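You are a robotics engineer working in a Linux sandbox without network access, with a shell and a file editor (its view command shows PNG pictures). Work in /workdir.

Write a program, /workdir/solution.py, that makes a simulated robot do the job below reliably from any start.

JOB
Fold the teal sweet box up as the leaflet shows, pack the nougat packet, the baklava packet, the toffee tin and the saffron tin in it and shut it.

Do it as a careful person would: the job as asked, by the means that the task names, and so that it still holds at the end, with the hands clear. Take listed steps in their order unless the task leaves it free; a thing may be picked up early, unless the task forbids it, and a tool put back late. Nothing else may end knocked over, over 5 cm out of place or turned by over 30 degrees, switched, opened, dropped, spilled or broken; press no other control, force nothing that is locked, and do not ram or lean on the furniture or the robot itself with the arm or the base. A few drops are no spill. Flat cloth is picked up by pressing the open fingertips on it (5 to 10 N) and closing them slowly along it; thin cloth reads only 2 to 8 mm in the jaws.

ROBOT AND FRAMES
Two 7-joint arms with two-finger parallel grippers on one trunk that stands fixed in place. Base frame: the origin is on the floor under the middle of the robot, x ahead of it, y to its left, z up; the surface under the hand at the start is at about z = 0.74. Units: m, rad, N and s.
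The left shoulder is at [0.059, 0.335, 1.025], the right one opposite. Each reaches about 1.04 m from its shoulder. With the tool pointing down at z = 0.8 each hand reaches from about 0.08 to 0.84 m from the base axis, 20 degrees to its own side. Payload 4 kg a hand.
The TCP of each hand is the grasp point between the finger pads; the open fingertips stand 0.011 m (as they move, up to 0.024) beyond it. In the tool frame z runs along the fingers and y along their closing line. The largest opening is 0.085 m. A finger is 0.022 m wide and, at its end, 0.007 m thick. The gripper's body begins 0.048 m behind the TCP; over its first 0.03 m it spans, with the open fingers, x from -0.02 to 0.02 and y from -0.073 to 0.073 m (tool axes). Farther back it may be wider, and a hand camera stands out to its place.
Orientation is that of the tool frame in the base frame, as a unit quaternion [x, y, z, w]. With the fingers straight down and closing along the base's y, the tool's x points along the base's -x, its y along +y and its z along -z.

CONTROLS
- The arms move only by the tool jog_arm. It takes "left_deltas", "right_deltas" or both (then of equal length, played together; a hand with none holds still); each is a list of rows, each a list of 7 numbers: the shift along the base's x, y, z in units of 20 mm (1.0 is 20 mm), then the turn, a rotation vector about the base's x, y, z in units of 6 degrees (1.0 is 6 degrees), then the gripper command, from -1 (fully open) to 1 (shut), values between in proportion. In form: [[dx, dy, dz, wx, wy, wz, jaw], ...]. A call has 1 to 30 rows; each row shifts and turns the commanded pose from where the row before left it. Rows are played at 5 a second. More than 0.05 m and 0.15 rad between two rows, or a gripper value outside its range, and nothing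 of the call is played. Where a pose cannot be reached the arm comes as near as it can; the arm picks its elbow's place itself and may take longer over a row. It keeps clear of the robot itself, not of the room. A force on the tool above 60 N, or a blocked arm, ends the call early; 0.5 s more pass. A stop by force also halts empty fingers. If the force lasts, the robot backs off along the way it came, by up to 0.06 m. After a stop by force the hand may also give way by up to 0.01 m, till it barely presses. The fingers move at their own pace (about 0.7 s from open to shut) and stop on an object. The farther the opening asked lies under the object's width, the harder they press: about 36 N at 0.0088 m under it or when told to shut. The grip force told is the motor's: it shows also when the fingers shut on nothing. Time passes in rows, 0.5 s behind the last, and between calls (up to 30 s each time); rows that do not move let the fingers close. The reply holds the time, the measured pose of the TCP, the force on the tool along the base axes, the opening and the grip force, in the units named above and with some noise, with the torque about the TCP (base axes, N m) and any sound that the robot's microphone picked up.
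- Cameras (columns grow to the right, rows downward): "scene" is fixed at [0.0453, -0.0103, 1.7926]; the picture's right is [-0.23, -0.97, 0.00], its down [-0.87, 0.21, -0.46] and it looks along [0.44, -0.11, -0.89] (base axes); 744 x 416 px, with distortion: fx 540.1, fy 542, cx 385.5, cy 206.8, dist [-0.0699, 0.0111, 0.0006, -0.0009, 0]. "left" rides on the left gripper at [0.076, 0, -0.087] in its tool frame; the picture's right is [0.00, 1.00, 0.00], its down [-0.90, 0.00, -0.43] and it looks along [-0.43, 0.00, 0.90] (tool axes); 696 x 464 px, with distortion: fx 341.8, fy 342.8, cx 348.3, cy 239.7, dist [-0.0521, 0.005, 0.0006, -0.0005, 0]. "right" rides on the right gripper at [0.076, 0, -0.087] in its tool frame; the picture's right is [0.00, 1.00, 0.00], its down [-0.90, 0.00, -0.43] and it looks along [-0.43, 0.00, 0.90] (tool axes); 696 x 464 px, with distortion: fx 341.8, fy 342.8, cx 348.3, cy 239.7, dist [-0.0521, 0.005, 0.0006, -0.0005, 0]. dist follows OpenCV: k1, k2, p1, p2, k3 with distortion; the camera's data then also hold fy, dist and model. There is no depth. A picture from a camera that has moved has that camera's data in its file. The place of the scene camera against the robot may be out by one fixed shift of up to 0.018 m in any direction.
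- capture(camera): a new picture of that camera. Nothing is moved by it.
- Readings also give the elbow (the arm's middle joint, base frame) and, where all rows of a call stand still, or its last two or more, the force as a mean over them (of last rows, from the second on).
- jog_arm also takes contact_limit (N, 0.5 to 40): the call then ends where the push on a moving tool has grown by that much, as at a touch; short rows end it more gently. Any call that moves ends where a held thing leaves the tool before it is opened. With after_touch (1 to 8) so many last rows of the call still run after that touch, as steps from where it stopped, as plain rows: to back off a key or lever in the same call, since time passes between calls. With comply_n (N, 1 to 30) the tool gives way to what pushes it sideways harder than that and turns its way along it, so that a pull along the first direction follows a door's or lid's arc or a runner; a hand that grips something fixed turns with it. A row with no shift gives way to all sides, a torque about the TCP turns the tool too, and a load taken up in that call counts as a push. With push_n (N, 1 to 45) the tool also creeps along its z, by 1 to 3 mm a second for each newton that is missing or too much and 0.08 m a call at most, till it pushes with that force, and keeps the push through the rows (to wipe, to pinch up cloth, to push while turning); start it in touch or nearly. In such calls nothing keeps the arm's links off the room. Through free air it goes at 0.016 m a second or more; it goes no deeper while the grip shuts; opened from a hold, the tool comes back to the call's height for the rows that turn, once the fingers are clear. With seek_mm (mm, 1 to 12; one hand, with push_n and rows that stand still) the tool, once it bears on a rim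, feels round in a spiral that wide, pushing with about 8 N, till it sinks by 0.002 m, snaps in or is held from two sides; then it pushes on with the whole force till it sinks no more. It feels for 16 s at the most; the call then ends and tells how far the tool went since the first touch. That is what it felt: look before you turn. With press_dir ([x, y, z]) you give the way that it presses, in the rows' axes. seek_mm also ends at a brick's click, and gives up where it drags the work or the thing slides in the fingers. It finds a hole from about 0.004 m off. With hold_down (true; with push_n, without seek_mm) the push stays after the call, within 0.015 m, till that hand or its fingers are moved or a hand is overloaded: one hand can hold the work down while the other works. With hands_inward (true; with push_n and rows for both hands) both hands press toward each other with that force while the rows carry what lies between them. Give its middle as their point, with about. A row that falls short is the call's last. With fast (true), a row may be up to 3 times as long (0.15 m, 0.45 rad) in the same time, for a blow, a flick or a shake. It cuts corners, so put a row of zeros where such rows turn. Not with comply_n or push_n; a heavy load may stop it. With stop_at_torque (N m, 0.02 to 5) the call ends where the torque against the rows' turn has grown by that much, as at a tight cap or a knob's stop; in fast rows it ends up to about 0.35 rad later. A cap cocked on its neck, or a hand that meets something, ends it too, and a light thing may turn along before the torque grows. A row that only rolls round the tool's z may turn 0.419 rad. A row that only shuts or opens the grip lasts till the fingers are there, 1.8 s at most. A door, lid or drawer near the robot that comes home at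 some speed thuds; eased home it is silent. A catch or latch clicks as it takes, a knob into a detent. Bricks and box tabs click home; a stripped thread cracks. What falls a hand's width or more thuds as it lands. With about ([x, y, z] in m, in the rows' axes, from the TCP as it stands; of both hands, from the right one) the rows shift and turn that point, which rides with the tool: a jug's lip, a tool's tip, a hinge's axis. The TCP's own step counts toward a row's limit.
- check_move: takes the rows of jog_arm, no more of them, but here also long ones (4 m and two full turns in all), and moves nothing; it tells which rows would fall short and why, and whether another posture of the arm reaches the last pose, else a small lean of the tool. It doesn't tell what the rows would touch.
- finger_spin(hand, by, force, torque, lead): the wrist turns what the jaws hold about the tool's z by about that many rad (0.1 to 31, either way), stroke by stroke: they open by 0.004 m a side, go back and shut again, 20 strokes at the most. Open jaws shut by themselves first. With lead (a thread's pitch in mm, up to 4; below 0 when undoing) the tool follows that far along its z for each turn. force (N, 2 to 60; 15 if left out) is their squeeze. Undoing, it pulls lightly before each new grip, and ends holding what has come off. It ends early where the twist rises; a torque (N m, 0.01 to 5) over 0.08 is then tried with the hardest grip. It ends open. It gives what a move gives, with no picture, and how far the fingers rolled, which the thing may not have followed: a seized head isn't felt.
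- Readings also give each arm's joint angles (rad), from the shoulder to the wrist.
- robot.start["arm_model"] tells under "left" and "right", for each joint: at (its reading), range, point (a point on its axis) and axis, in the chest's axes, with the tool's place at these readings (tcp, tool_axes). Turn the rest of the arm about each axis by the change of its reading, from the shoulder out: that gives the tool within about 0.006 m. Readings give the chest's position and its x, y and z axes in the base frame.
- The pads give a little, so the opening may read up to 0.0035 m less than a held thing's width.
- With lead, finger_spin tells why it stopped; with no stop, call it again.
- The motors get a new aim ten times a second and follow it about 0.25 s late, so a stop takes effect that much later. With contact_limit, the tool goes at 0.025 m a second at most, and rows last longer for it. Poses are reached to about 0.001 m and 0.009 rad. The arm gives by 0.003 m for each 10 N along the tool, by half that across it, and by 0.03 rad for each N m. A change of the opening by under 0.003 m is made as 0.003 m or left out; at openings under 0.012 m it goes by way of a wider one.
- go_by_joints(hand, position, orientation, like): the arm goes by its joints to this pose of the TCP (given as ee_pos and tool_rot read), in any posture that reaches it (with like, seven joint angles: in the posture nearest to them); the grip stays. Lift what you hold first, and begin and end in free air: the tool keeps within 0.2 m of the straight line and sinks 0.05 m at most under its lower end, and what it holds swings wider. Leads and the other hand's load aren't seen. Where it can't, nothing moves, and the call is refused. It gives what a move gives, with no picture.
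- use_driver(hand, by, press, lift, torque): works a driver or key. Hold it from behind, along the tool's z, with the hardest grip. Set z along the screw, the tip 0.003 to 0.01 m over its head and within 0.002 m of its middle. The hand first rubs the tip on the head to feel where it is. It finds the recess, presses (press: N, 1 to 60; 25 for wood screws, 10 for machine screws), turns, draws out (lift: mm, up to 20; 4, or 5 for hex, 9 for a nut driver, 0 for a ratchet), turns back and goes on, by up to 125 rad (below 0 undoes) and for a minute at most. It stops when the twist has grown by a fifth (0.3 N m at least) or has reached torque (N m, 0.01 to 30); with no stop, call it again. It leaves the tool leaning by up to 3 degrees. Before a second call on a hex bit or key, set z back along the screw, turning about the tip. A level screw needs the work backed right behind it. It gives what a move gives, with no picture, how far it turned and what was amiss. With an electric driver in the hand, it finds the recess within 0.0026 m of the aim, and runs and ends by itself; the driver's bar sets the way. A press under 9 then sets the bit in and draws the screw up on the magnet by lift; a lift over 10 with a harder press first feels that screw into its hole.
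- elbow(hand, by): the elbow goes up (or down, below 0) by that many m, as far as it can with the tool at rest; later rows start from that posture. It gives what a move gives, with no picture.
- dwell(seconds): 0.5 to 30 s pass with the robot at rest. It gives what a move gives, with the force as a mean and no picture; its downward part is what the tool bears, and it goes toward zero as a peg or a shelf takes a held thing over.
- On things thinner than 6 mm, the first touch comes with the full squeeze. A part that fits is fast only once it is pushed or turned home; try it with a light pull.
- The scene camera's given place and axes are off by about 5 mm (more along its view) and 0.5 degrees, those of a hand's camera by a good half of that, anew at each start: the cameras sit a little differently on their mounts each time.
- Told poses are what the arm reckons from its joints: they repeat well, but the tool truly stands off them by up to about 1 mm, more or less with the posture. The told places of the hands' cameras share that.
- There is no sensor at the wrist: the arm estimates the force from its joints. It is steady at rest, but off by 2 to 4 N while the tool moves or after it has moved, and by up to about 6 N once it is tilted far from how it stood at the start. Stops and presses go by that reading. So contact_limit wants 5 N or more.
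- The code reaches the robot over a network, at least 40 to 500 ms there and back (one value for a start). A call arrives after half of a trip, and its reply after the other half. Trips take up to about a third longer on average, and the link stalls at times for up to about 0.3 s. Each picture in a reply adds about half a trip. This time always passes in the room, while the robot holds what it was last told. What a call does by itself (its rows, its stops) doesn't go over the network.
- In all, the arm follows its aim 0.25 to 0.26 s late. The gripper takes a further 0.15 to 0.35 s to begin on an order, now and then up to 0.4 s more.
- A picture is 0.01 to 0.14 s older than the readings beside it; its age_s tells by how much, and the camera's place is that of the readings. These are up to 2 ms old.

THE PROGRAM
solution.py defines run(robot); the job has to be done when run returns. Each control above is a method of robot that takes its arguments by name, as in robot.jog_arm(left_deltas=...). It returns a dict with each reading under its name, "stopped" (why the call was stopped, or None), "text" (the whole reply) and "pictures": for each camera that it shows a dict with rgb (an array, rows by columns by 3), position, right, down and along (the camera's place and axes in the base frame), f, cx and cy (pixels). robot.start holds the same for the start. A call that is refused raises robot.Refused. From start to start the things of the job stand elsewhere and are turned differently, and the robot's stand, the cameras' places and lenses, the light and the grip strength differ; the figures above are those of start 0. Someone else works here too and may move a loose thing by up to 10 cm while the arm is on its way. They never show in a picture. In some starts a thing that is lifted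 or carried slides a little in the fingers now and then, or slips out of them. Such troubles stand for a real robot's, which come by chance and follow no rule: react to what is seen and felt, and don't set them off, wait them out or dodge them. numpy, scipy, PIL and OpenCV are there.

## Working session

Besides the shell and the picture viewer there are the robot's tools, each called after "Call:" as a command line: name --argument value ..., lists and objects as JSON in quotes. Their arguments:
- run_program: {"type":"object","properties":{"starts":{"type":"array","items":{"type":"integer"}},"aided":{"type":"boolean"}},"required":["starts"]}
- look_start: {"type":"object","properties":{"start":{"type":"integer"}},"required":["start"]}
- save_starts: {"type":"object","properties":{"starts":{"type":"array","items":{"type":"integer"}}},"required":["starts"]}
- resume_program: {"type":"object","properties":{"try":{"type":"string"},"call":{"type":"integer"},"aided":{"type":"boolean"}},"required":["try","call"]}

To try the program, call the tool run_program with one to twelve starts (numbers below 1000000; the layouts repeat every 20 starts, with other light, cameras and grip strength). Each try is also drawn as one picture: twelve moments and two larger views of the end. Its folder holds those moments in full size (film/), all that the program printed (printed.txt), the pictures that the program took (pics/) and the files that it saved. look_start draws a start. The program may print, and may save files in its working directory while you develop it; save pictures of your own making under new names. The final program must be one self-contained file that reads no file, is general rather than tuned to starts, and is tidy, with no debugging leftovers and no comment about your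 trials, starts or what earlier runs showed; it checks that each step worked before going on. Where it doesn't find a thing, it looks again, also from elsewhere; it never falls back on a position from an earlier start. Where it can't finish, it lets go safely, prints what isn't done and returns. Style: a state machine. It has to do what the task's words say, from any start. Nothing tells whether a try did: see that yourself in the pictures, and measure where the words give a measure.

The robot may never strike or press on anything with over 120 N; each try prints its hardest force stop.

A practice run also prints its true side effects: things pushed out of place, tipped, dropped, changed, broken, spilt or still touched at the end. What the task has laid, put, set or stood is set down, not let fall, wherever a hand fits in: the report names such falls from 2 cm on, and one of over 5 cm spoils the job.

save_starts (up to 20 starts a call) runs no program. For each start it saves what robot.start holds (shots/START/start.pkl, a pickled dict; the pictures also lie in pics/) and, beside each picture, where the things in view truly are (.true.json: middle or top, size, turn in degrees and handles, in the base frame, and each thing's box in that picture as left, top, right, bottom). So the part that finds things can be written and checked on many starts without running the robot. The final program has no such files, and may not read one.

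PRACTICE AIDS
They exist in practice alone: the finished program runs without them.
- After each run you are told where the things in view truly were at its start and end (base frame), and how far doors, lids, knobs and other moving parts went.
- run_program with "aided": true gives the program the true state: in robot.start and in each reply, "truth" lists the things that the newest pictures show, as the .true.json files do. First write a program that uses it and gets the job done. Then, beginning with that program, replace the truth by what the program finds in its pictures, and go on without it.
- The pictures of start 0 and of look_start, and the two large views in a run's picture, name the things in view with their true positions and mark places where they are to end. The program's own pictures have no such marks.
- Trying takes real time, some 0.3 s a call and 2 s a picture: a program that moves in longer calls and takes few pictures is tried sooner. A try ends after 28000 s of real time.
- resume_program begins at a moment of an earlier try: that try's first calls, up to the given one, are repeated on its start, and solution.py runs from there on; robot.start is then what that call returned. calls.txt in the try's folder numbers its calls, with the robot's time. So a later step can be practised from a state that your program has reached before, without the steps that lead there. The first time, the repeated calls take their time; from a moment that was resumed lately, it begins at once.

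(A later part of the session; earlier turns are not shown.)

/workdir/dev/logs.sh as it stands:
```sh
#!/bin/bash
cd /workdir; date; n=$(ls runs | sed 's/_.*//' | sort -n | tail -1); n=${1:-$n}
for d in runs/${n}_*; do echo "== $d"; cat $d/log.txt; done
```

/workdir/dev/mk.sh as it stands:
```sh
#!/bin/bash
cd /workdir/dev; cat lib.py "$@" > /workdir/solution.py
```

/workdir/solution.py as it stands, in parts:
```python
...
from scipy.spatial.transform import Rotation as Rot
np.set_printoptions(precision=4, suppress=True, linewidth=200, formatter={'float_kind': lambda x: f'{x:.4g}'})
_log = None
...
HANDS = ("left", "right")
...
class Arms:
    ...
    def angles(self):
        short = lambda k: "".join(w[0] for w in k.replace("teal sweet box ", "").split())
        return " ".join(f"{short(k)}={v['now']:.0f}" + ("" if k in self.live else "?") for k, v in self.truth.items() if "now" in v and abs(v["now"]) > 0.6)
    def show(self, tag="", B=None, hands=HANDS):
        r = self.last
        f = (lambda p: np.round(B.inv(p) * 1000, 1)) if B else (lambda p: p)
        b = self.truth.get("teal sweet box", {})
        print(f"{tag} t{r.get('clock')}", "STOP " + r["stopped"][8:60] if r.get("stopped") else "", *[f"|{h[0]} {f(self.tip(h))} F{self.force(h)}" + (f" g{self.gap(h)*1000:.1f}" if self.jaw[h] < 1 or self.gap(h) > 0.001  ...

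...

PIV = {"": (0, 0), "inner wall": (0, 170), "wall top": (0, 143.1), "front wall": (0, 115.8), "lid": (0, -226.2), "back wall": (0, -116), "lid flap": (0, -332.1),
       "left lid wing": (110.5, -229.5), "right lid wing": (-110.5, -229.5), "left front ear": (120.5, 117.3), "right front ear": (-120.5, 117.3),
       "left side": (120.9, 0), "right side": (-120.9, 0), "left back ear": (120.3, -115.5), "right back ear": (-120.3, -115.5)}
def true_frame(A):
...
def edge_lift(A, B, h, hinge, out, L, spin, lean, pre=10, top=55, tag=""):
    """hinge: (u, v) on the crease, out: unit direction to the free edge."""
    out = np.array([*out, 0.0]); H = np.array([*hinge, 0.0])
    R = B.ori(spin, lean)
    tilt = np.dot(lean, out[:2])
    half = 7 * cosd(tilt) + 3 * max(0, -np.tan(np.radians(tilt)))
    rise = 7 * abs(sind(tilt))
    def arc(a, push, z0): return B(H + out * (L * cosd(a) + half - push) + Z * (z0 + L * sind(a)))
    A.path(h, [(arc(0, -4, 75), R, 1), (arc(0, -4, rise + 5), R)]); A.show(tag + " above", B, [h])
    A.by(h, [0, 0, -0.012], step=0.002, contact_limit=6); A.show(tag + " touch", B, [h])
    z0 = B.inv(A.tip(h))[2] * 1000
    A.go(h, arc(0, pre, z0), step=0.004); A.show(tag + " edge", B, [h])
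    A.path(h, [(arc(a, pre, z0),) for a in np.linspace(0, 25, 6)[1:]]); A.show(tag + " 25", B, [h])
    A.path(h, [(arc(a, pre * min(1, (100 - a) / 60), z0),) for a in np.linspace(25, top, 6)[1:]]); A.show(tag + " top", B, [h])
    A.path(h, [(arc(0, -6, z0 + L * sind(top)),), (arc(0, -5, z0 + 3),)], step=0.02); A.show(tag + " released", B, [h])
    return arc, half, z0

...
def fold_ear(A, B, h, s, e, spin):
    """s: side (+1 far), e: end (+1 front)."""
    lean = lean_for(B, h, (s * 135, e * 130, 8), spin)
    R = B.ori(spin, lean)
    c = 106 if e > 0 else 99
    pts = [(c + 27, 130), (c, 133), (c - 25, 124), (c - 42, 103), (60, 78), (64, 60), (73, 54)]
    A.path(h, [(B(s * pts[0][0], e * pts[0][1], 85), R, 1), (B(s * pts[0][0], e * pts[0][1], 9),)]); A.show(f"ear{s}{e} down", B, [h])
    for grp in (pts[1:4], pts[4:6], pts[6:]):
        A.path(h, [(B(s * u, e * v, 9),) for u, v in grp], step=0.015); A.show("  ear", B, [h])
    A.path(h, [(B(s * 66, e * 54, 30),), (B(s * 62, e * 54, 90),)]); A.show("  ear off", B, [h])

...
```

```bash
cd /workdir/dev; ./logs.sh | cut -c1-1500
```

```text
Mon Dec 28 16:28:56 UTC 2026
== runs/007_start0
   NOTE left joints allow a turn about the tool's z of: [1.047, -6.283] / right joints allow a turn about the tool's z of: [6.283, -0.873]
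clock: 1.7
left_ee_pos: [0.5025, 0.3073, 0.9904]
left_tool_rot: [0.0, 1.0, 0.001, 0.003]
left_ft_force: [1.1, -0.1, 1.5]
left_ft_torque: [0.27, -0.07, -0.18]
left_finger_gap: 0.0
left_gripper_force: 28.6
left_joint angles: [-0.401, 0.449, -0.67, 1.573, 0.293, 1.218, 2.822]
left_elbow: [0.222, 0.4059, 1.4059]
right_ee_pos: [0.4889, -0.3379, 1.0705]
right_tool_rot: [0.001, 1.0, 0.0, 0.003]
right_ft_force: [0.9, -0.1, -1.9]
right_ft_torque: [0.03, 0.37, -0.15]
right_finger_gap: 0.0
right_gripper_force: 25.6
right_joint angles: [-0.75, 0.538, -1.232, 1.421, 0.508, 1.525, 2.686]
right_elbow: [0.207, -0.48, 1.389]
left joints allow a turn about the tool's z of: [1.047, -6.283]
right joints allow a turn about the tool's z of: [6.283, -0.873]
chest position: [-0.0001, -0.0001, 1.0249]
chest axes: [[1.0, 0.0, 0.0], [0.0, 1.0, 0.0], [0.0, 0.0, 1.0]]
dict_keys(['stopped', 'text', 'clock', 'left_ee_pos', 'left_tool_rot', 'left_ft_force', 'left_ft_torque', 'left_finger_gap', 'left_gripper_force', 'left_joint angles', 'left_elbow', 'right_ee_pos', 'right_tool_rot', 'right_ft_force', 'right_ft_torque', 'right_finger_gap', 'right_gripper_force', 'right_joint angles', 'right_elbow', "left joints allow a turn about the tool's z of", "right joints allow a turn about the tool's z of", 'chest position', 'chest axes', 'truth', 'pictures'])
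0 [0.4927 -0.02704 0.744] -1.8017707893933839 16
CHECK {'stopped': None, 'text': 'right hand would fall short: row 17, 18 (row 17: joint 7 at its end (1 is at the shoulder); short by 0.004 m and 0.017 rad; another posture of the arm reaches the last pose)', 'right hand would fall short': 'row 17, 18 (row 17: joint 7 at its end (1 is at the shoulder); short by 0.004 m and 0.017 rad; another posture of the arm reaches the last pose)', 'truth': [{'name': 'teal sweet box', 'centre': [0.493, -0.027, 0.745], 'size': [0.193, 0.183, 0.003], 'yaw': 178.0, 'tilt': 0, 'foot_top_z': [0.744, 0.747]}, {'name': 'nougat packet', 'centre': [0.588, 0.276, 0.754], 'size': [0.085, 0.042, 0.02], 'yaw': -2.0, 'tilt': 0, 'foot_top_z': [0.744, 0.764]}, {'name': 'teal sweet box inside', 'top': [0.493, -0.029, 0.747], 'size': [0.166, 0.146], 'yaw': 178.0}, {'name': 'baklava packet', 'centre': [0.361, -0.489, 0.753], 'size': [0.075, 0.046, 0.02], 'yaw': -121.0, 'tilt': 4, 'foot_top_z': [0.74, 0.766]}, {'name': 'toffee tin', 'centre': [0.412, 0.365, 0.749], 'size': [0.052, 0.052, 0.019], 'yaw': 15.0, 'tilt': 0, 'foot_top_z': [0.74, 0.759]}, {'name': 'saffron tin', 'centre': [0.612, -0.437, 0.753], 'size': [0.052, 0.052, 0.019], 'yaw': -107.0, 'tilt': 0, 'foot_top_z': [0.744, 0.763]}, {'name': 'teal sweet box inner wall', 'centre': [0.498, 0.143, 0.745], 'handles': [[0.498, 0.158, 0.745]], 'moves': 'turns', 'axis': [1.0, -0.03, 0.0], 'pivot': [0.497, 0.119, 0.745], 'now': 0.0, 'shut_open': [90.0, 0.0]}, {'name': 'teal sweet box wall top', 'centre': [0.
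CHECK {'stopped': None, 'text': 'every row is in reach', 'every row is in reach': '', 'truth': [{'name': 'teal sweet box', 'centre': [0.493, -0.027, 0.745], 'size': [0.193, 0.183, 0.003], 'yaw': 178.0, 'tilt': 0, 'foot_top_z': [0.744, 0.747]}, {'name': 'nougat packet', 'centre': [0.588, 0.276, 0.754], 'size': [0.085, 0.042, 0.02], 'yaw': -2.0, 'tilt': 0, 'foot_top_z': [0.744, 0.764]}, {'name': 'teal sweet box inside', 'top': [0.493, -0.029, 0.747], 'size': [0.166, 0.146], 'yaw': 178.0}, {'name': 'baklava packet', 'centre': [0.361, -0.489, 0.753], 'size': [0.075, 0.046, 0.02], 'yaw': -121.0, 'tilt': 4, 'foot_top_z': [0.74, 0.766]}, {'name': 'toffee tin', 'centre': [0.412, 0.365, 0.749], 'size': [0.052, 0.052, 0.019], 'yaw': 15.0, 'tilt': 0, 'foot_top_z': [0.74, 0.759]}, {'name': 'saffron tin', 'centre': [0.612, -0.437, 0.753], 'size': [0.052, 0.052, 0.019], 'yaw': -107.0, 'tilt': 0, 'foot_top_z': [0.744, 0.763]}, {'name': 'teal sweet box inner wall', 'centre': [0.498, 0.143, 0.745], 'handles': [[0.498, 0.158, 0.745]], 'moves': 'turns', 'axis': [1.0, -0.03, 0.0], 'pivot': [0.497, 0.119, 0.745], 'now': 0.0, 'shut_open': [90.0, 0.0]}, {'name': 'teal sweet box wall top', 'centre': [0.497, 0.116, 0.745], 'moves': 'turns', 'axis': [1.0, -0.03, 0.0], 'pivot': [0.497, 0.112, 0.745], 'now': -0.0, 'shut_open': [90.0, 0.0]}, {'name': 'teal sweet box lid flap', 'centre': [0.482, -0.359, 0.745], 'handles': [[0.482, -0.372, 0.745]], 'moves': 'turns', 'axis': [-1.0, 0.03, 0.0], 'pivot': [0.4
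CHECK {'stopped': None, 'text': 'right hand would fall short: row 13 (row 13: joint 7 at its end (1 is at the shoulder); short by 0.021 m and 0.105 rad; another posture of the arm reaches the last pose)', 'right hand would fall short': 'row 13 (row 13: joint 7 at its end (1 is at the shoulder); short by 0.021 m and 0.105 rad; another posture of the arm reaches the last pose)', 'truth': [{'name': 'teal sweet box', 'centre': [0.493, -0.027, 0.745], 'size': [0.193, 0.183, 0.003], 'yaw': 178.0, 'tilt': 0, 'foot_top_z': [0.744, 0.747]}, {'name': 'nougat packet', 'centre': [0.588, 0.276, 0.754], 'size': [0.085, 0.042, 0.02], 'yaw': -2.0, 'tilt': 0, 'foot_top_z': [0.744, 0.764]}, {'name': 'teal sweet box inside', 'top': [0.493, -0.029, 0.747], 'size': [0.166, 0.146], 'yaw': 178.0}, {'name': 'baklava packet', 'centre': [0.361, -0.489, 0.753], 'size': [0.075, 0.046, 0.02], 'yaw': -121.0, 'tilt': 4, 'foot_top_z': [0.74, 0.766]}, {'name': 'toffee tin', 'centre': [0.412, 0.365, 0.749], 'size': [0.052, 0.052, 0.019], 'yaw': 15.0, 'tilt': 0, 'foot_top_z': [0.74, 0.759]}, {'name': 'saffron tin', 'centre': [0.612, -0.437, 0.753], 'size': [0.052, 0.052, 0.019], 'yaw': -107.0, 'tilt': 0, 'foot_top_z': [0.744, 0.763]}, {'name': 'teal sweet box inner wall', 'centre': [0.498, 0.143, 0.745], 'handles': [[0.498, 0.158, 0.745]], 'moves': 'turns', 'axis': [1.0, -0.03, 0.0], 'pivot': [0.497, 0.119, 0.745], 'now': 0.0, 'shut_open': [90.0, 0.0]}, {'name': 'teal sweet box wall top', 'centre': [0.497, 0.1
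   NOTE right hand out of reach, approached as far as the arm can: row 17 (row 17: joint 7 at its end (1 is at the shoulder); short by 0.004 m and 0.017 rad) / left joints allow a turn about the tool's z of: [3.665, -4.538] / right joints allow a turn about the tool's z of: [6.109, 0.0]
SHORT {'left': np.float64(0.1228366006659388), 'right': np.float64(0.09198162844531024)} clock: 6.8
left_ee_pos: [0.4417, 0.1338, 0.9699]
left_tool_rot: [0.89, -0.456, -0.001, -0.001]
left_ft_force: [1.4, 0.2, 1.5]
left_ft_torque: [0.22, 0.29, -0.03]
left_finger_gap: 0.0
left_gripper_force: 28.6
left_joint angles: [0.304, 0.374, -0.234, 1.663, 0.096, 1.119, 0.382]
left_elbow: [0.2069, 0.29, 1.417]
right_ee_pos: [0.4869, -0.1157, 0.898]
right_tool_rot: [-0.632, 0.733, 0.123, 0.221]
right_ft_force: [1.3, -0.6, -2.4]
right_ft_torque: [0.35, 0.28, 0.12]
right_finger_gap: 0.0
right_gripper_force: 25.5
right_joint angles: [-0.454, 1.625, -2.11, 1.976, 1.555, 1.599, 3.056]
right_elbow: [0.4312, -0.5278, 1.0082]
right hand out of reach, approached as far as the arm can: row 17 (row 17: joint 7 at its end (1 is at the shoulder); short by 0.004 m and 0.017 rad)
left joints allow a turn about the tool's z of: [3.665, -4.538]
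right joints allow a turn about the tool's z of: [6.109, 0.0]
chest position: [-0.0001, -0.0001, 1.0249]
chest axes: [[1.0, 0.0, 0.0], [0.0, 1.0, 0.0], [0.0, 0.0, 1.0]]
```

```bash
cd /workdir/dev; mkdir -p old; cp lib.py st.py old/; mv e?.py old/
cat > lib.py <<'E'
import time
import numpy as np
import cv2
from scipy.spatial.transform import Rotation as Rot
np.set_printoptions(suppress=True, linewidth=200, formatter={'float_kind': lambda x: f'{x:.4g}'})
_log = None
def print(*a):
    global _log
    if _log is None: _log = open('log.txt', 'w')
    _log.write(' '.join(str(x) for x in a) + '\n'); _log.flush()
L, R = HANDS = ("left", "right")
DOWN = np.diag([-1.0, 1.0, -1.0])
TIP = 24.5
KEEP = np.nan
def sind(a): return np.sin(np.radians(a))
def cosd(a): return np.cos(np.radians(a))
def turn(rotvec): return Rot.from_rotvec(np.radians(rotvec)).as_matrix()
def attitude(pose): return turn([-pose[5], pose[4], 0]) @ turn([0, 0, pose[3]]) @ DOWN
def at(u=KEEP, v=KEEP, w=KEEP, spin=KEEP, lean=(KEEP, KEEP), gap=KEEP):
    return np.array([u, v, w, spin, *lean, gap], float)

class Frame:
    def __init__(self, x, y, yaw, z=744.0):
        self.o, self.yaw, self.R = np.array([x, y, z], float), yaw, turn([0, 0, yaw])
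    def point(self, p): return np.asarray(p, float) @ self.R.T + self.o
    def local(self, p): return (np.asarray(p, float) - self.o) @ self.R
    def to_base(self, q): return np.array([*self.point(q[:3]), q[3] + self.yaw, *(self.R[:2, :2] @ q[4:6]), q[6]])
    def from_base(self, q): return np.array([*self.local(q[:3]), q[3] - self.yaw, *(q[4:6] @ self.R[:2, :2]), q[6]])

class Short(Exception): pass
class Arms:
    def __init__(self, robot):
        self.robot, self.last = robot, robot.start
        self.frame = Frame(0, 0, 0)
        self.cmd = {}
        for h in HANDS:
            j7 = robot.start[h + "_joint angles"][6]
            guess = np.degrees(2.5 - j7) * (1 if h == L else -1)
            g = robot.start[h + "_finger_gap"] * 1000
            self.cmd[h] = at(spin=guess, gap=0 if g < 3 else min(g, 85))
            self.sync(h)
        self.truth = {}
        self.note(robot.start)
    def measured(self, h):
        M = Rot.from_quat(self.last[h + "_tool_rot"]).as_matrix()
        up = -M[:, 2]
        side = np.hypot(up[0], up[1])
        lean = up[:2] / max(side, 1e-9) * np.degrees(np.arctan2(side, up[2]))
        S = turn([-lean[1], lean[0], 0]).T @ M @ DOWN
        spin = np.degrees(np.arctan2(S[1, 0], S[0, 0]))
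        spin += 360 * np.round((self.cmd[h][3] - spin) / 360)
        return np.array([*(np.array(self.last[h + "_ee_pos"]) * 1000 + TIP * M[:, 2]), spin, *lean, self.last[h + "_finger_gap"] * 1000])
    def sync(self, h): self.cmd[h] = np.append(self.measured(h)[:6], self.cmd[h][6])
    def pose(self, h): return self.frame.from_base(self.measured(h))
    def aim(self, h): return self.frame.from_base(self.cmd[h])
    def force(self, h): return np.array(self.last[h + "_ft_force"]) @ self.frame.R
    def note(self, r):
        self.live = {t["name"] for t in r.get("truth", []) or []}
        for t in r.get("truth", []) or []:
            self.truth[t["name"]] = t
    def take(self, r):
        self.last = r; self.note(r); return r
    @staticmethod
    def row(a, b):
        Ma, Mb = attitude(a), attitude(b)
        shift = b[:3] - TIP * Mb[:, 2] - a[:3] + TIP * Ma[:, 2]
        return [float(x) for x in (*(shift / 20), *(np.degrees(Rot.from_matrix(Mb @ Ma.T).as_rotvec()) / 6), np.clip(1 - b[6] / 42.5, -1, 1))]
    def move(self, left=(), right=(), step=44, swing=8, check=False, **kw):
        ways = {h: list(w) for h, w in zip(HANDS, (left, right)) if len(w)}
        poses = {h: [self.aim(h)] for h in ways}
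        for i in range(max(map(len, ways.values()))):
            goals = {h: np.where(np.isnan(w[i]), poses[h][-1], w[i]) if i < len(w) else poses[h][-1] for h, w in ways.items()}
            n = 1
            for h, goal in goals.items():
                d = goal - poses[h][-1]
                tilt = np.hypot(d[4], d[5])
                angle = np.hypot(d[3], tilt) + abs(d[3]) * 0.0 + min(abs(d[3]), tilt) * 0.4
                n = max(n, int(np.ceil(max((np.linalg.norm(d[:3]) + 0.43 * tilt) / step, angle / swing) - 1e-6)))
            for h, goal in goals.items():
                poses[h] += list(np.linspace(poses[h][-1], goal, n + 1)[1:])
        poses = {h: [self.frame.to_base(q) for q in qs] for h, qs in poses.items()}
        for i in range(0, len(next(iter(poses.values()))) - 1, 30):
            rows = {h + "_deltas": [self.row(a, b) for a, b in zip(qs[i:i + 30], qs[i + 1:i + 31])] for h, qs in poses.items()}
            if check:
                print("CHECK", self.robot.check_move(**rows)["text"]); return
            r = self.take(self.robot.jog_arm(**rows, **kw))
            for h, qs in poses.items(): self.cmd[h] = qs[i:i + 31][-1]
            extra = [e for e in r["text"].split("\n") if e and not e.startswith(("clock", "left_", "right_", "chest", "stop", "left joints", "right joints"))]
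            if extra: print("   NOTE", " / ".join(extra)[:400])
            short = "out of reach" in r["text"]
            if r["stopped"] or short:
                for h in ways: self.sync(h)
                if short: self.show("SHORT"); print(*[self.last[h + "_joint angles"] for h in HANDS]); raise Short()
                break
        return r
    def go(self, h, *way, **kw): return self.move(**{h: way}, **kw)
    def hold(self, h, n=40, rows=8):
        self.take(self.robot.jog_arm(**{h + "_deltas": [self.row(self.cmd[h], self.cmd[h])] * rows}, push_n=n, press_dir=[0, 0, -1], hold_down=True))
        self.sync(h)
    def cap(self, c):
        r = self.robot.capture(camera=c); self.note(r)
        return r["pictures"][c]
    def angles(self):
        short = lambda k: "".join(w[0] for w in k.replace("teal sweet box ", "").split())
        return " ".join(f"{short(k)}={v['now']:.0f}" + ("" if k in self.live else "?") for k, v in self.truth.items() if "now" in v and abs(v["now"]) > 0.6)
    def show(self, tag="", *hands):
        r = self.last
        b = self.truth.get("teal sweet box", {})
        print(f"{tag} t{r.get('clock')}", "STOP " + r["stopped"][8:60] if r.get("stopped") else "", *[f"|{h[0]} {np.round(self.pose(h)[:3], 1)} F{np.round(self.force(h))}" + (f" g{self.pose(h)[6]:.1f}" if self.pose(h)[6] > 0.5 else "") for h in hands or HANDS], "|", self.angles(),
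              np.round(self.frame.local(np.array(b["centre"]) * 1000)) if b else "", f"y{(b['yaw'] % 360) - 180 - self.frame.yaw:.0f}" if b else "", f"tilt{b['tilt']}" if b.get("tilt") else "")

PIV = {"": (0, 0), "inner wall": (0, 170), "wall top": (0, 143.1), "front wall": (0, 115.8), "lid": (0, -226.2), "back wall": (0, -116), "lid flap": (0, -332.1),
       "left lid wing": (110.5, -229.5), "right lid wing": (-110.5, -229.5), "left front ear": (120.5, 117.3), "right front ear": (-120.5, 117.3),
       "left side": (120.9, 0), "right side": (-120.9, 0), "left back ear": (120.3, -115.5), "right back ear": (-120.3, -115.5)}
def true_frame(A):
    a, b = [], []
    for k, uv in PIV.items():
        t = A.truth.get(("teal sweet box " + k).strip())
        if t and t["name"] in A.live and abs(t["centre"][2] - 0.7455) < 0.0012:
            a.append(uv); b.append(np.array(t["centre"][:2]) * 1000)
    a, b = np.array(a), np.array(b)
    if len(a) < 3:
        t = A.truth["teal sweet box"]; A.frame = Frame(t["centre"][0] * 1000, t["centre"][1] * 1000, (t["yaw"] % 360) - 180); return
    ac, bc = a - a.mean(0), b - b.mean(0)
    th = np.degrees(np.arctan2((ac[:, 0] * bc[:, 1] - ac[:, 1] * bc[:, 0]).sum(), (ac * bc).sum()))
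    A.frame = Frame(*(b.mean(0) - turn([0, 0, th])[:2, :2] @ a.mean(0)), th)
E
cat > st.py <<'E'

SHOULDER = {L: np.array([59, 335, 1025]), R: np.array([59, -335, 1025])}
def lean_for(A, h, u, v, w, lean=(0, 0), most=705):
    for a in range(0, 40):
        q = A.frame.to_base(at(u, v, w, 0, (lean[0] - a, lean[1]), 0))
        if np.linalg.norm(q[:3] - 334 * attitude(q)[:, 2] - SHOULDER[h]) < most: break
    return (lean[0] - a, lean[1])

def edge_lift(A, h, hinge, out, length, spin, lean, pre=10, top=55, tag="", release=True):
    out, hinge = np.array(out, float), np.array(hinge, float)
    tilt = np.dot(lean, out)
    half = 7 * cosd(tilt) + 3 * max(0, -np.tan(np.radians(tilt)))
    rise = 7 * abs(sind(tilt))
    def arc(a, push, z0): return at(*(hinge + out * (length * cosd(a) + half - push)), z0 + length * sind(a), spin, lean, 0)
    A.go(h, arc(0, -4, 75), arc(0, -4, rise + 5))
    A.go(h, at(w=rise - 7), step=2, contact_limit=6)
    z0 = A.pose(h)[2]
    A.go(h, arc(0, pre, z0), step=4); A.show(tag + " edge", h)
    A.go(h, *[arc(a, pre, z0) for a in np.linspace(0, 25, 6)[1:]]); A.show(tag + " 25", h)
    A.go(h, *[arc(a, pre * min(1, (100 - a) / 60), z0) for a in np.linspace(25, top, 6)[1:]]); A.show(tag + " top", h)
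    if release:
        A.go(h, arc(0, -6, z0 + length * sind(top)), arc(0, -5, z0 + 3), step=20); A.show(tag + " released", h)
    return z0

def fold_side(A, s):
    h, V = L, 30
    lean = lean_for(A, h, s * 155, V, 0)
    z0 = edge_lift(A, h, (s * 96.5, V), (s, 0), 47, 270, lean, tag=f"side{s}")
    A.go(h, *[at(s * u, V, z0 + w) for u, w in ((146, 8), (136, 19), (118, 27), (100, 28), (76, 25))], step=12); A.show("over", h)
    A.go(h, at(s * 95, V, 60), at(w=85)); A.show("off", h)

def fold_ear(A, h, s, e, spin):
    lean = lean_for(A, h, s * 135, e * 130, 8)
    c = 106 if e > 0 else 99
    pts = [(c + 27, 130), (c, 133), (c - 25, 124), (c - 42, 103), (60, 78), (64, 60), (73, 54)]
    A.go(h, at(s * pts[0][0], e * pts[0][1], 85, spin, lean, 0), at(w=9)); A.show(f"ear{s}{e} down", h)
    for grp in (pts[1:4], pts[4:6], pts[6:]):
        A.go(h, *[at(s * u, e * v, 9) for u, v in grp], step=15); A.show("  ear", h)
    A.go(h, at(s * 66, e * 54, 30), at(s * 62, e * 54, 90)); A.show("  ear off", h)

def bite_pose(vo, zo, lean, g, u=0):
    d = 57.1 - np.sqrt(57.1 ** 2 - (g / 2 - 4.9) ** 2)
    return at(u, vo - g / 2 * cosd(lean) - d * sind(lean), zo + g / 2 * sind(lean) - d * cosd(lean), lean=(0, lean), gap=g)
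E
cat > e7.py <<'E'

def run(robot):
    A = Arms(robot)
    A.move(left=[at(v=A.aim(L)[1] + 100, gap=0, spin=30)], right=[at(v=A.aim(R)[1] - 100, gap=0, spin=-30)])
    A.cap("scene")
    true_frame(A); print(A.frame.o, A.frame.yaw, len(A.truth))
    A.move(left=[at(-100, 220, 200, 270, (0, 0)), at(-150, 30, 100)], right=[at(-30, -220, 200, -270, (0, 0)), at(0, -20, 11, lean=(-8, -30))]); A.show("above")
    print(*[A.last[h + "_joint angles"] for h in HANDS])
    A.hold(R); A.show("press")
    fold_side(A, -1)
    true_frame(A)
    A.go(L, at(0, 70, 95))
    fold_side(A, 1)
    true_frame(A)
    A.go(L, at(100, 120, 90, 180, (-10, 0)))
    fold_ear(A, L, 1, 1, 180)
    fold_ear(A, L, -1, 1, 180)
    A.cap("right"); A.cap("scene")
    true_frame(A)
    h = L
    z0 = edge_lift(A, h, (0, 143), (0, 1), 51, 180, (0, 0), pre=7, top=65, tag="front")
    for v, z, lean in ((190, 10, 10), (172, 24, 25), (150, 36, 35), (125, 42, 35), (108, 42, 35), (99, 42, 35)):
        A.go(h, at(0, v, z, lean=(0, lean)), step=12); A.show("raise", h)
    A.cap("right"); A.cap("scene")
    A.go(h, at(0, 180, 55)); A.show("free")
    A.cap("right"); A.cap("left"); A.cap("scene")
E
./mk.sh st.py e7.py; python3 -c "import ast;ast.parse(open('/workdir/solution.py').read())"
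```

```text
(no output)
```

Call:
run_program --starts '[0,7]' --aided true

```text
start 0: the program ran to its end; ended at 78 s after 53 calls; force stops 0; side effects: sweet box is still touched; picture: runs/008_start0/film.png
truly, at the start (base frame, m): teal sweet box middle [0.493, -0.027, 0.745], turned 178.0 degrees; nougat packet middle [0.588, 0.276, 0.754], turned -2.0 degrees; teal sweet box inside top [0.493, -0.029, 0.747], turned 178.0 degrees; baklava packet middle [0.361, -0.489, 0.753], turned -121.0 degrees; toffee tin middle [0.412, 0.365, 0.749], turned 15.0 degrees; saffron tin middle [0.612, -0.437, 0.753], turned -107.0 degrees; teal sweet box inner wall middle [0.498, 0.143, 0.745], turned to 0.0 degrees (shut 90.0, open 0.0); teal sweet box wall top middle [0.497, 0.116, 0.745], turned to -0.0 degrees (shut 90.0, open 0.0); teal sweet box front wall middle [0.496, 0.089, 0.745], turned to -0.0 degrees (shut 90.0, open 0.0); teal sweet box left front ear middle [0.617, 0.086, 0.745], turned to -0.0 degrees (shut 90.0, open 0.0); teal sweet box right front ear middle [0.376, 0.094, 0.745], turned to -0.0 degrees (shut 90.0, open 0.0); teal sweet box lid middle [0.486, -0.253, 0.745], turned to 0.0 degrees (shut 90.0, open 0.0); teal sweet box back wall middle [0.489, -0.143, 0.745], turned to -0.0 degrees (shut 90.0, open 0.0); teal sweet box left lid wing middle [0.596, -0.26, 0.745], turned to 0.0 degrees (shut 90.0, open 0.0); teal sweet box right lid wing middle [0.375, -0.253, 0.745], turned to 0.0 degrees (shut 90.0, open 0.0); teal sweet box lid flap middle [0.482, -0.359, 0.745], turned to 0.0 degrees (shut 90.0, open 0.0)
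truly, at the end (base frame, m): teal sweet box middle [0.496, -0.026, 0.745], turned 179.0 degrees; nougat packet middle [0.589, 0.277, 0.754], turned -2.0 degrees; teal sweet box inside top [0.496, -0.027, 0.747], turned 179.0 degrees; baklava packet middle [0.362, -0.488, 0.753], turned -121.0 degrees; toffee tin middle [0.412, 0.365, 0.749], turned 15.0 degrees; saffron tin middle [0.613, -0.436, 0.753], turned -107.0 degrees; grey work mat middle [0.492, -0.086, 0.742], turned -92.0 degrees; teal sweet box inner wall middle [0.5, 0.119, 0.788], turned to 3.3 degrees (shut 90.0, open 0.0); teal sweet box wall top middle [0.499, 0.113, 0.762], turned to 58.8 degrees (shut 90.0, open 0.0); teal sweet box back wall middle [0.493, -0.141, 0.746], turned to 0.2 degrees (shut 90.0, open 0.0); teal sweet box front wall middle [0.499, 0.089, 0.752], turned to 16.0 degrees (shut 90.0, open 0.0); teal sweet box right side middle [0.387, -0.023, 0.766], turned to 57.8 degrees (shut 90.0, open 0.0); teal sweet box left side middle [0.605, -0.028, 0.766], turned to 60.3 degrees (shut 90.0, open 0.0); teal sweet box right back ear middle [0.384, -0.138, 0.766], turned to 0.0 degrees (shut 90.0, open 0.0); teal sweet box right front ear middle [0.414, 0.069, 0.781], turned to 81.2 degrees (shut 90.0, open 0.0); teal sweet box left front ear middle [0.582, 0.066, 0.781], turned to 79.8 degrees (shut 90.0, open 0.0)
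truly, parts that move: teal sweet box inner wall turns from 90 (shut) to 0 (open) degrees: 0 at the start, 0 to 16.3 on the way, 3.3 at the end; teal sweet box wall top turns from 90 (shut) to 0 (open) degrees: -0 at the start, -0 to 116.2 on the way, 58.8 at the end; teal sweet box front wall turns from 90 (shut) to 0 (open) degrees: -0 at the start, -0 to 41.4 on the way, 16 at the end; teal sweet box left front ear turns from 90 (shut) to 0 (open) degrees: -0 at the start, -0.3 to 157.3 on the way, 79.8 at the end; teal sweet box right front ear turns from 90 (shut) to 0 (open) degrees: -0 at the start, -0 to 159.5 on the way, 81.2 at the end; teal sweet box lid turns from 90 (shut) to 0 (open) degrees: 0 at the start, 0 to 0 on the way, 0 at the end; teal sweet box back wall turns from 90 (shut) to 0 (open) degrees: -0 at the start, -0 to 0.2 on the way, 0.2 at the end; teal sweet box left lid wing turns from 90 (shut) to 0 (open) degrees: 0 at the start, 0 to 0 on the way, 0 at the end

start 7: the program ran to its end; ended at 80 s after 53 calls; force stops 1, the hardest at 60 N; side effects: sweet box is still touched; picture: runs/008_start7/film.png
truly, at the start (base frame, m): teal sweet box middle [0.656, 0.044, 0.745], turned 179.0 degrees; nougat packet middle [0.564, 0.391, 0.753], turned -37.0 degrees; teal sweet box inside top [0.656, 0.042, 0.747], turned 179.0 degrees; baklava packet middle [0.486, -0.383, 0.754], turned 114.0 degrees; toffee tin middle [0.724, 0.28, 0.753], turned -132.0 degrees; saffron tin middle [0.571, -0.39, 0.753], turned -74.0 degrees; teal sweet box right lid wing middle [0.543, -0.184, 0.745], turned to 0.0 degrees (shut 90.0, open 0.0); teal sweet box right back ear middle [0.535, -0.07, 0.745], turned to 0.0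 degrees (shut 90.0, open 0.0); teal sweet box inner wall middle [0.658, 0.214, 0.745], turned to 0.0 degrees (shut 90.0, open 0.0); teal sweet box lid middle [0.654, -0.182, 0.745], turned to 0.0 degrees (shut 90.0, open 0.0); teal sweet box right front ear middle [0.537, 0.163, 0.745], turned to -0.0 degrees (shut 90.0, open 0.0); teal sweet box wall top middle [0.658, 0.187, 0.745], turned to -0.0 degrees (shut 90.0, open 0.0); teal sweet box front wall middle [0.658, 0.16, 0.745], turned to -0.0 degrees (shut 90.0, open 0.0); teal sweet box back wall middle [0.655, -0.072, 0.745], turned to -0.0 degrees (shut 90.0, open 0.0); teal sweet box lid flap middle [0.653, -0.288, 0.745], turned to 0.0 degrees (shut 90.0, open 0.0); grey work mat middle [0.656, -0.016, 0.742], turned -91.0 degrees
truly, at the end (base frame, m): teal sweet box middle [0.66, 0.03, 0.745], turned 180.0 degrees; nougat packet middle [0.565, 0.391, 0.753], turned -36.0 degrees; teal sweet box inside top [0.66, 0.029, 0.747], turned 180.0 degrees; baklava packet middle [0.487, -0.383, 0.754], turned 114.0 degrees; toffee tin middle [0.725, 0.281, 0.753], turned -132.0 degrees; saffron tin middle [0.572, -0.389, 0.753], turned -74.0 degrees; grey work mat middle [0.657, -0.015, 0.742], turned -91.0 degrees; teal sweet box inner wall middle [0.661, 0.2, 0.75], turned to 0.6 degrees (shut 90.0, open 0.0); teal sweet box wall top middle [0.661, 0.173, 0.748], turned to 0.4 degrees (shut 90.0, open 0.0); teal sweet box back wall middle [0.659, -0.085, 0.746], turned to 0.1 degrees (shut 90.0, open 0.0); teal sweet box left side middle [0.767, 0.03, 0.767], turned to 63.6 degrees (shut 90.0, open 0.0); teal sweet box front wall middle [0.66, 0.146, 0.747], turned to 2.8 degrees (shut 90.0, open 0.0);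 teal sweet box right side middle [0.539, 0.031, 0.746], turned to 0.6 degrees (shut 90.0, open 0.0); teal sweet box left front ear middle [0.742, 0.121, 0.78], turned to 83.5 degrees (shut 90.0, open 0.0); teal sweet box left back ear middle [0.767, -0.085, 0.767], turned to -0.9 degrees (shut 90.0, open 0.0); teal sweet box right back ear middle [0.539, -0.084, 0.746], turned to 1.2 degrees (shut 90.0, open 0.0)
truly, parts that move: teal sweet box right lid wing turns from 90 (shut) to 0 (open) degrees: 0 at the start, 0 to 0 on the way, 0 at the end; teal sweet box right back ear turns from 90 (shut) to 0 (open) degrees: 0 at the start, 0 to 1.7 on the way, 1.2 at the end; teal sweet box inner wall turns from 90 (shut) to 0 (open) degrees: 0 at the start, 0 to 8.9 on the way, 0.6 at the end; teal sweet box lid turns from 90 (shut) to 0 (open) degrees: 0 at the start, 0 to 0 on the way, 0 at the end; teal sweet box right front ear turns from 90 (shut) to 0 (open) degrees: -0 at the start, -0 to -0 on the way, -0 at the end; teal sweet box wall top turns from 90 (shut) to 0 (open) degrees: -0 at the start, -0 to 10.1 on the way, 0.4 at the end; teal sweet box front wall turns from 90 (shut) to 0 (open) degrees: -0 at the start, -8.6 to 18.6 on the way, 2.8 at the end; teal sweet box back wall turns from 90 (shut) to 0 (open) degrees: -0 at the start, -0 to 2 on the way, 0.1 at the end
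```

```bash
cd /workdir/dev; ./logs.sh | cut -c1-220
```

```text
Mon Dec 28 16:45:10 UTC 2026
== runs/008_start0
[492.7 -27.04 744] -1.8017707893933819 16
above t10.5  |l [-149.6 29.7 99.7] F[1 -0 2] |r [-1.2 -19.5 11.2] F[1 0 -3] |  [0 0 1] y-0 
[0.899, 0.499, 0.068, 1.831, -0.037, 0.813, -2.346] [-0.098, 0.85, -0.583, 2.005, -0.323, 0.089, -1.534]
press t12.7  |l [-149.4 29.9 100.5] F[1 -0 2] |r [-0.9 -19.4 7.6] F[-8 -7 39] |  [0 0 1] y-0 
side-1 edge t17.3  |l [-148.3 30.5 0.2] F[-10 -1 1] |  [0 0 1] y-0 
side-1 25 t18.9  |l [-144.3 31.2 17.5] F[-8 -2 -2] | rs=21 [1 0 1] y-0 
side-1 top t20.6  |l [-122.2 31.3 38.7] F[1 0 0] | rs=20 [1 0 1] y-0 
side-1 released t22.0  |l [-155.5 30.8 2.5] F[1 -1 1] | rs=20 [1 0 1] y-0 
over t24.6  |l [-79.2 29.7 25.1] F[-3 0 3] | rs=133 [1 0 1] y-0 
off t26.4  |l [-94.4 30.5 84.3] F[1 -0 1] | rs=68 [1 1 1] y-0 
side1 edge t32.7  |l [149.5 31 3.9] F[15 -3 2] | rs=68 ls=4 [-0 0 1] y-0 
side1 25 t34.4  |l [144.2 31.1 23.1] F[14 -2 2] | rs=68 ls=28 [-0 0 1] y-0 
side1 top t36.0  |l [123.9 30.8 39.4] F[0 -1 -0] | rs=68 ls=20 [-0 0 1] y-0 
side1 released t37.4  |l [155.4 31 3.1] F[0 0 2] | rs=68 ls=20 [-0 0 1] y-0 
over t40.1  |l [80.2 32 26.7] F[7 -0 1] | rs=68 ls=134 [1 0 1] y-0 
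off t41.1  |l [95.1 31 84.3] F[1 0 0] | rs=68 ls=69 [1 0 1] y-0 
ear11 down t45.5  |l [133.6 130.5 9.2] F[1 1 2] | rs=68 ls=68 [0 -0 1] y-0 
  ear t47.4  |l [64.8 103.8 9.7] F[2 2 3] | lfe=90 rs=68 ls=90 [0 -0 1] y-0 
  ear t49.0  |l [64.1 60.2 9] F[0 -0 1] | lfe=145 rs=68 ls=69 [0 -0 1] y-0 
  ear t49.8  |l [72.5 54.4 8.9] F[1 0 -0] | lfe=157 rs=68 ls=62 [0 -0 1] y-0 
  ear off t51.0  |l [62 55.1 90.8] F[1 -1 0] | lfe=81 rs=68 ls=58 [0 -0 1] y-0 
ear-11 down t53.2  |l [-132.7 130.7 8.9] F[2 -1 0] | lfe=81? rs=68 ls=58 [0 -0 1] y-0 
  ear t55.1  |l [-63.4 103.3 9.1] F[1 1 4] | lfe=81? rfe=91 rs=90 ls=58 [0 -0 1] y-0 
  ear t56.7  |l [-63.7 60.4 9.1] F[3 0 1] | lfe=81? rfe=146 rs=68 ls=58 [0 -0 1] y-0 
  ear t57.5  |l [-72.7 55.2 8.6] F[2 1 1] | lfe=81? rfe=160 rs=58 ls=58 [0 -0 1] y1 
  ear off t58.7  |l [-61.9 54.9 89.8] F[1 -0 0] | lfe=80 rfe=82 rs=56 ls=58 [0 -0 1] y1 
front edge t64.0  |l [0.4 198.1 0.1] F[1 7 3] | lfe=80 rfe=81 rs=56 ls=58 [1 -0 1] y1 
front 25 t65.6  |l [0.4 194.8 21] F[4 8 1] | iw=6 wt=6 fw=6 lfe=80 rfe=81 rs=56 ls=58 [1 -0 1] y1 
front top t67.2  |l [0.3 170.6 47.3] F[2 6 5] | iw=16 wt=45 fw=1 lfe=80 rfe=81 rs=56 ls=58 [1 -0 1] y1 
front released t69.0  |l [-0.4 205.8 2.8] F[2 -0 2] | iw=1 wt=17 fw=1 lfe=80 rfe=81 rs=56 ls=58 [1 -0 1] y1 
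raise t70.0  |l [0.1 193.9 11.4] F[2 6 5] | iw=7 wt=28 lfe=80 rfe=81 rs=56 ls=58 [1 -0 1] y1 
raise t71.2  |l [-0.2 171.9 23.9] F[3 3 0] | iw=10 wt=36 fw=10 lfe=80 rfe=81 rs=56 ls=58 [1 -0 1] y1 
raise t72.5  |l [-0.6 152 36.1] F[0 4 0] | iw=13 wt=46 fw=19 lfe=80 rfe=81 rs=56 ls=58 [1 -0 1] y1 
raise t73.7  |l [-0.4 127 41.7] F[3 4 2] | iw=12 wt=83 fw=28 lfe=80 rfe=81 rs=56 ls=58 [1 -0 1] y1 
raise t74.7  |l [-0.3 111.8 43.6] F[-0 7 5] | iw=9 wt=103 fw=41 lfe=106 rfe=106 rs=58 ls=60 [1 -0 1] y1 
raise t75.5  |l [0.8 100.5 43.4] F[2 2 4] | iw=9 wt=116 fw=35 lfe=108 rfe=107 rs=58 ls=60 [1 -0 1] y1 
free t77.0  |l [-1.3 178.7 54.8] F[2 -2 -0] |r [0.2 -19.2 7.9] F[-4 -4 39] | iw=3 wt=59 fw=16 lfe=80 rfe=81 rs=58 ls=60 [1 -0 1] y1 
== runs/008_start7
[656.4 44.09 744] -0.6182674790754231 17
above t10.2  |l [-148.7 28.7 98.2] F[1 -1 -0] |r [0.8 -18.8 11.9] F[-1 0 1] |  [-0 -0 1] y-0 
[0.501, 0.665, -0.028, 1.517, 0.024, 0.963, -2.094] [0.288, 0.993, -0.082, 1.325, -0.677, 0.618, -1.382]
press t12.4  |l [-149.6 28.5 99.1] F[1 -0 0] |r [2 -19.4 7.6] F[-16 -9 40] |  [1 -0 1] y-0 
side-1 edge t16.7  |l [-148.8 29.1 -0.6] F[-12 -0 5] |  [1 -0 1] y-0 
side-1 25 t19.0  |l [-135.7 31 18.8] F[-2 -2 -0] |  [3 1 1] y-0 
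side-1 top t20.6  |l [-122.3 30.4 37.1] F[-1 -1 0] |  [3 1 1] y-0 
side-1 released t22.0  |l [-155.3 30.2 1.4] F[-0 -2 0] |  [3 1 1] y-0 
over t24.5  |l [-75.7 30.7 23.3] F[-1 0 1] |  [3 1 1] y-0 
off t25.7  |l [-94.8 30.5 84.7] F[-1 0 -0] |  [3 1 1] y-0 
side1 edge t32.0  |l [149.8 30.5 5.3] F[15 -3 -1] | ls=6 [1 0 1] y-0 
side1 25 t33.6  |l [144.2 30.4 24.3] F[12 -1 1] | ls=30 [1 0 1] y-0 
side1 top t35.3  |l [123.8 29.5 39] F[0 -0 -0] | ls=16 [1 0 1] y-0 
side1 released t36.7  |l [157.9 30.3 5.2] F[2 1 3] | ls=8 [1 0 1] y-0 
over t39.2  |l [76.1 30.1 33.2] F[-5 3 13] | ls=135 lbe=-1 lfe=-1 [1 1 1] y-0 
off t40.4  |l [95 29.3 84.1] F[-1 -1 0] | ls=68 lbe=-1 lfe=-1 [1 1 1] y-0 
ear11 down t44.7  |l [133.2 129.6 8.2] F[0 0 -1] | ls=67 lbe=-1 [1 0 1] y1 
  ear t46.5  |l [82.9 125.4 15.4] F[27 17 2] | rbe=2 wt=6 fw=-9 bw=2 ls=103 lbe=-1 lfe=38 [-0 0 4] y1 tilt2
  ear t48.0 STOP in row 4 (right hand): the force on the tool passed  |l [74.1 90.9 15] F[-2 -4 -0] | rbe=1 iw=1 wt=1 fw=1 ls=71 lbe=-1 lfe=113 [-0 -2 1] y1 
  ear t49.9  |l [75.8 59.6 9.4] F[-2 0 0] | rbe=1 iw=1 wt=1 fw=1 ls=65 lbe=-1 lfe=159 [-0 -2 1] y1 
  ear off t51.9  |l [64.6 60 90.6] F[-0 0 0] | rbe=1 iw=1 wt=1 fw=1 ls=64 lbe=-1 lfe=84 [-0 -2 1] y1 
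ear-11 down t54.6  |l [-130.6 135.5 9.9] F[-1 -1 -1] | rbe=1 iw=1 wt=1 fw=1 ls=64 lbe=-1 lfe=84? [-0 -2 1] y1 
  ear t56.4  |l [-61.8 108.4 9.4] F[0 -1 1] | rbe=1? iw=1 wt=1 fw=1 ls=64 lbe=-1 lfe=84 [-0 -2 1] y1 
  ear t57.8  |l [-60.9 66.1 10.1] F[0 -1 2] | rbe=1? iw=1 wt=1 fw=1 ls=64 lbe=-1 lfe=84 [-0 -2 1] y1 
  ear t58.7  |l [-71 59.9 10.3] F[-1 -1 -0] | rbe=1 iw=1 wt=1 fw=1 ls=64 lbe=-1 lfe=84? [-0 -2 1] y1 
  ear off t60.6  |l [-59.7 59.8 90.3] F[-1 1 1] | rbe=1 iw=1? wt=1 fw=1 ls=64 lbe=-1 lfe=84 [-0 -2 1] y1 
front edge t66.1  |l [-0.5 194.7 -0.3] F[0 1 0] | rbe=1? iw=1 wt=1 fw=1 ls=64 lbe=-1 lfe=84 [-0 -3 1] y1 
front 25 t67.7  |l [-0.2 190.6 20.7] F[-0 3 0] | rbe=1? iw=4 wt=4 fw=8 bw=1 ls=64 lbe=-1 lfe=84 [-0 -5 3] y1 tilt1
front top t69.2  |l [-0.1 169.4 45.2] F[-1 3 -1] | rbe=1? iw=9 wt=10 fw=19 ls=64 lbe=-1 lfe=84 [-0 -16 2] y-0 
front released t71.5  |l [0.1 206.2 3.5] F[-1 -1 -0] | rbe=1 fw=3 ls=64 lbe=-1 lfe=84 [-0 -14 1] y1 
raise t72.5  |l [-0.3 189.5 11] F[-0 -1 -1] | rbe=1? fw=3 ls=64 lbe=-1 lfe=84 [-0 -14 1] y1 
raise t73.7  |l [0.5 172 24.6] F[-1 -0 1] | rbe=1? fw=3 ls=64 lbe=-1 lfe=84 [-0 -14 1] y1 
raise t74.9  |l [-0 150.8 36.3] F[1 -0 -1] | rbe=1? fw=3 ls=64 lbe=-1 lfe=84 [-0 -14 1] y1 
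raise t76.0  |l [-0.9 125.8 42.8] F[1 1 0] | rbe=1? fw=3 ls=64 lbe=-1 lfe=84 [-0 -14 1] y1 
raise t77.0  |l [-0.5 108.1 42.2] F[-1 1 0] | rbe=1? fw=3 ls=64 lbe=-1 lfe=84 [-0 -14 1] y1 
raise t77.8  |l [-0.3 99.6 42.2] F[-0 -0 0] | rbe=1? fw=3 ls=64 lbe=-1 lfe=84 [-0 -14 1] y1 
free t79.7  |l [0.6 179.4 55.5] F[0 0 -0] |r [2.5 -19.3 8.4] F[0 0 2] | rbe=1 fw=3 ls=64 lbe=-1 lfe=84 [-0 -14 1] y1 
```

```bash
cd /workdir; ls -la --time-style=full-iso runs/008_start0 runs/008_start0/pics solution.py | cut -c30-; python3 -c "
from PIL import Image
import glob
f=sorted(glob.glob('runs/008_start0/pics/*right.png'))[-3:]+sorted(glob.glob('runs/008_start0/pics/*left.png'))[-1:]
print(f)
W=Image.new('RGB',(1392,928))
for i,x in enumerate(f): W.paste(Image.open(x),(696*(i%2),464*(i//2)))
W.save('tmp/a.png')"
```

```text
1 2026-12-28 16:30:27.981133083 +0000 solution.py



4096 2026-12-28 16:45:07.345967513 +0000 .
4096 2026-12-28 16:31:43.741933618 +0000 ..
 942 1970-01-01 00:00:00.000000000 +0000 calls.txt
4096 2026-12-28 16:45:07.325967512 +0000 film
5054 1970-01-01 00:00:00.000000000 +0000 film.png
3139 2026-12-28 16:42:59.225962109 +0000 log.txt
4096 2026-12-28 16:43:06.679850436 +0000 pics
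   0 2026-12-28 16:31:42.926148268 +0000 printed.txt
0991 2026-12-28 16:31:42.342948701 +0000 solution.py



96 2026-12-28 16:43:06.679850436 +0000 .
96 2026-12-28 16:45:07.345967513 +0000 ..
67 1970-01-01 00:00:00.000000000 +0000 000_left.json
13 1970-01-01 00:00:00.000000000 +0000 000_left.png
75 1970-01-01 00:00:00.000000000 +0000 000_right.json
06 1970-01-01 00:00:00.000000000 +0000 000_right.png
79 1970-01-01 00:00:00.000000000 +0000 000_scene.json
55 1970-01-01 00:00:00.000000000 +0000 000_scene.png
78 1970-01-01 00:00:00.000000000 +0000 002_scene.json
51 1970-01-01 00:00:00.000000000 +0000 002_scene.png
76 1970-01-01 00:00:00.000000000 +0000 043_right.json
92 1970-01-01 00:00:00.000000000 +0000 043_right.png
79 1970-01-01 00:00:00.000000000 +0000 044_scene.json
97 1970-01-01 00:00:00.000000000 +0000 044_scene.png
77 1970-01-01 00:00:00.000000000 +0000 059_right.json
84 1970-01-01 00:00:00.000000000 +0000 059_right.png
79 1970-01-01 00:00:00.000000000 +0000 060_scene.json
18 1970-01-01 00:00:00.000000000 +0000 060_scene.png
78 1970-01-01 00:00:00.000000000 +0000 062_right.json
12 1970-01-01 00:00:00.000000000 +0000 062_right.png
79 1970-01-01 00:00:00.000000000 +0000 063_left.json
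38 1970-01-01 00:00:00.000000000 +0000 063_left.png
79 1970-01-01 00:00:00.000000000 +0000 064_scene.json
08 1970-01-01 00:00:00.000000000 +0000 064_scene.png
['runs/008_start0/pics/043_right.png', 'runs/008_start0/pics/059_right.png', 'runs/008_start0/pics/062_right.png', 'runs/008_start0/pics/063_left.png']
```

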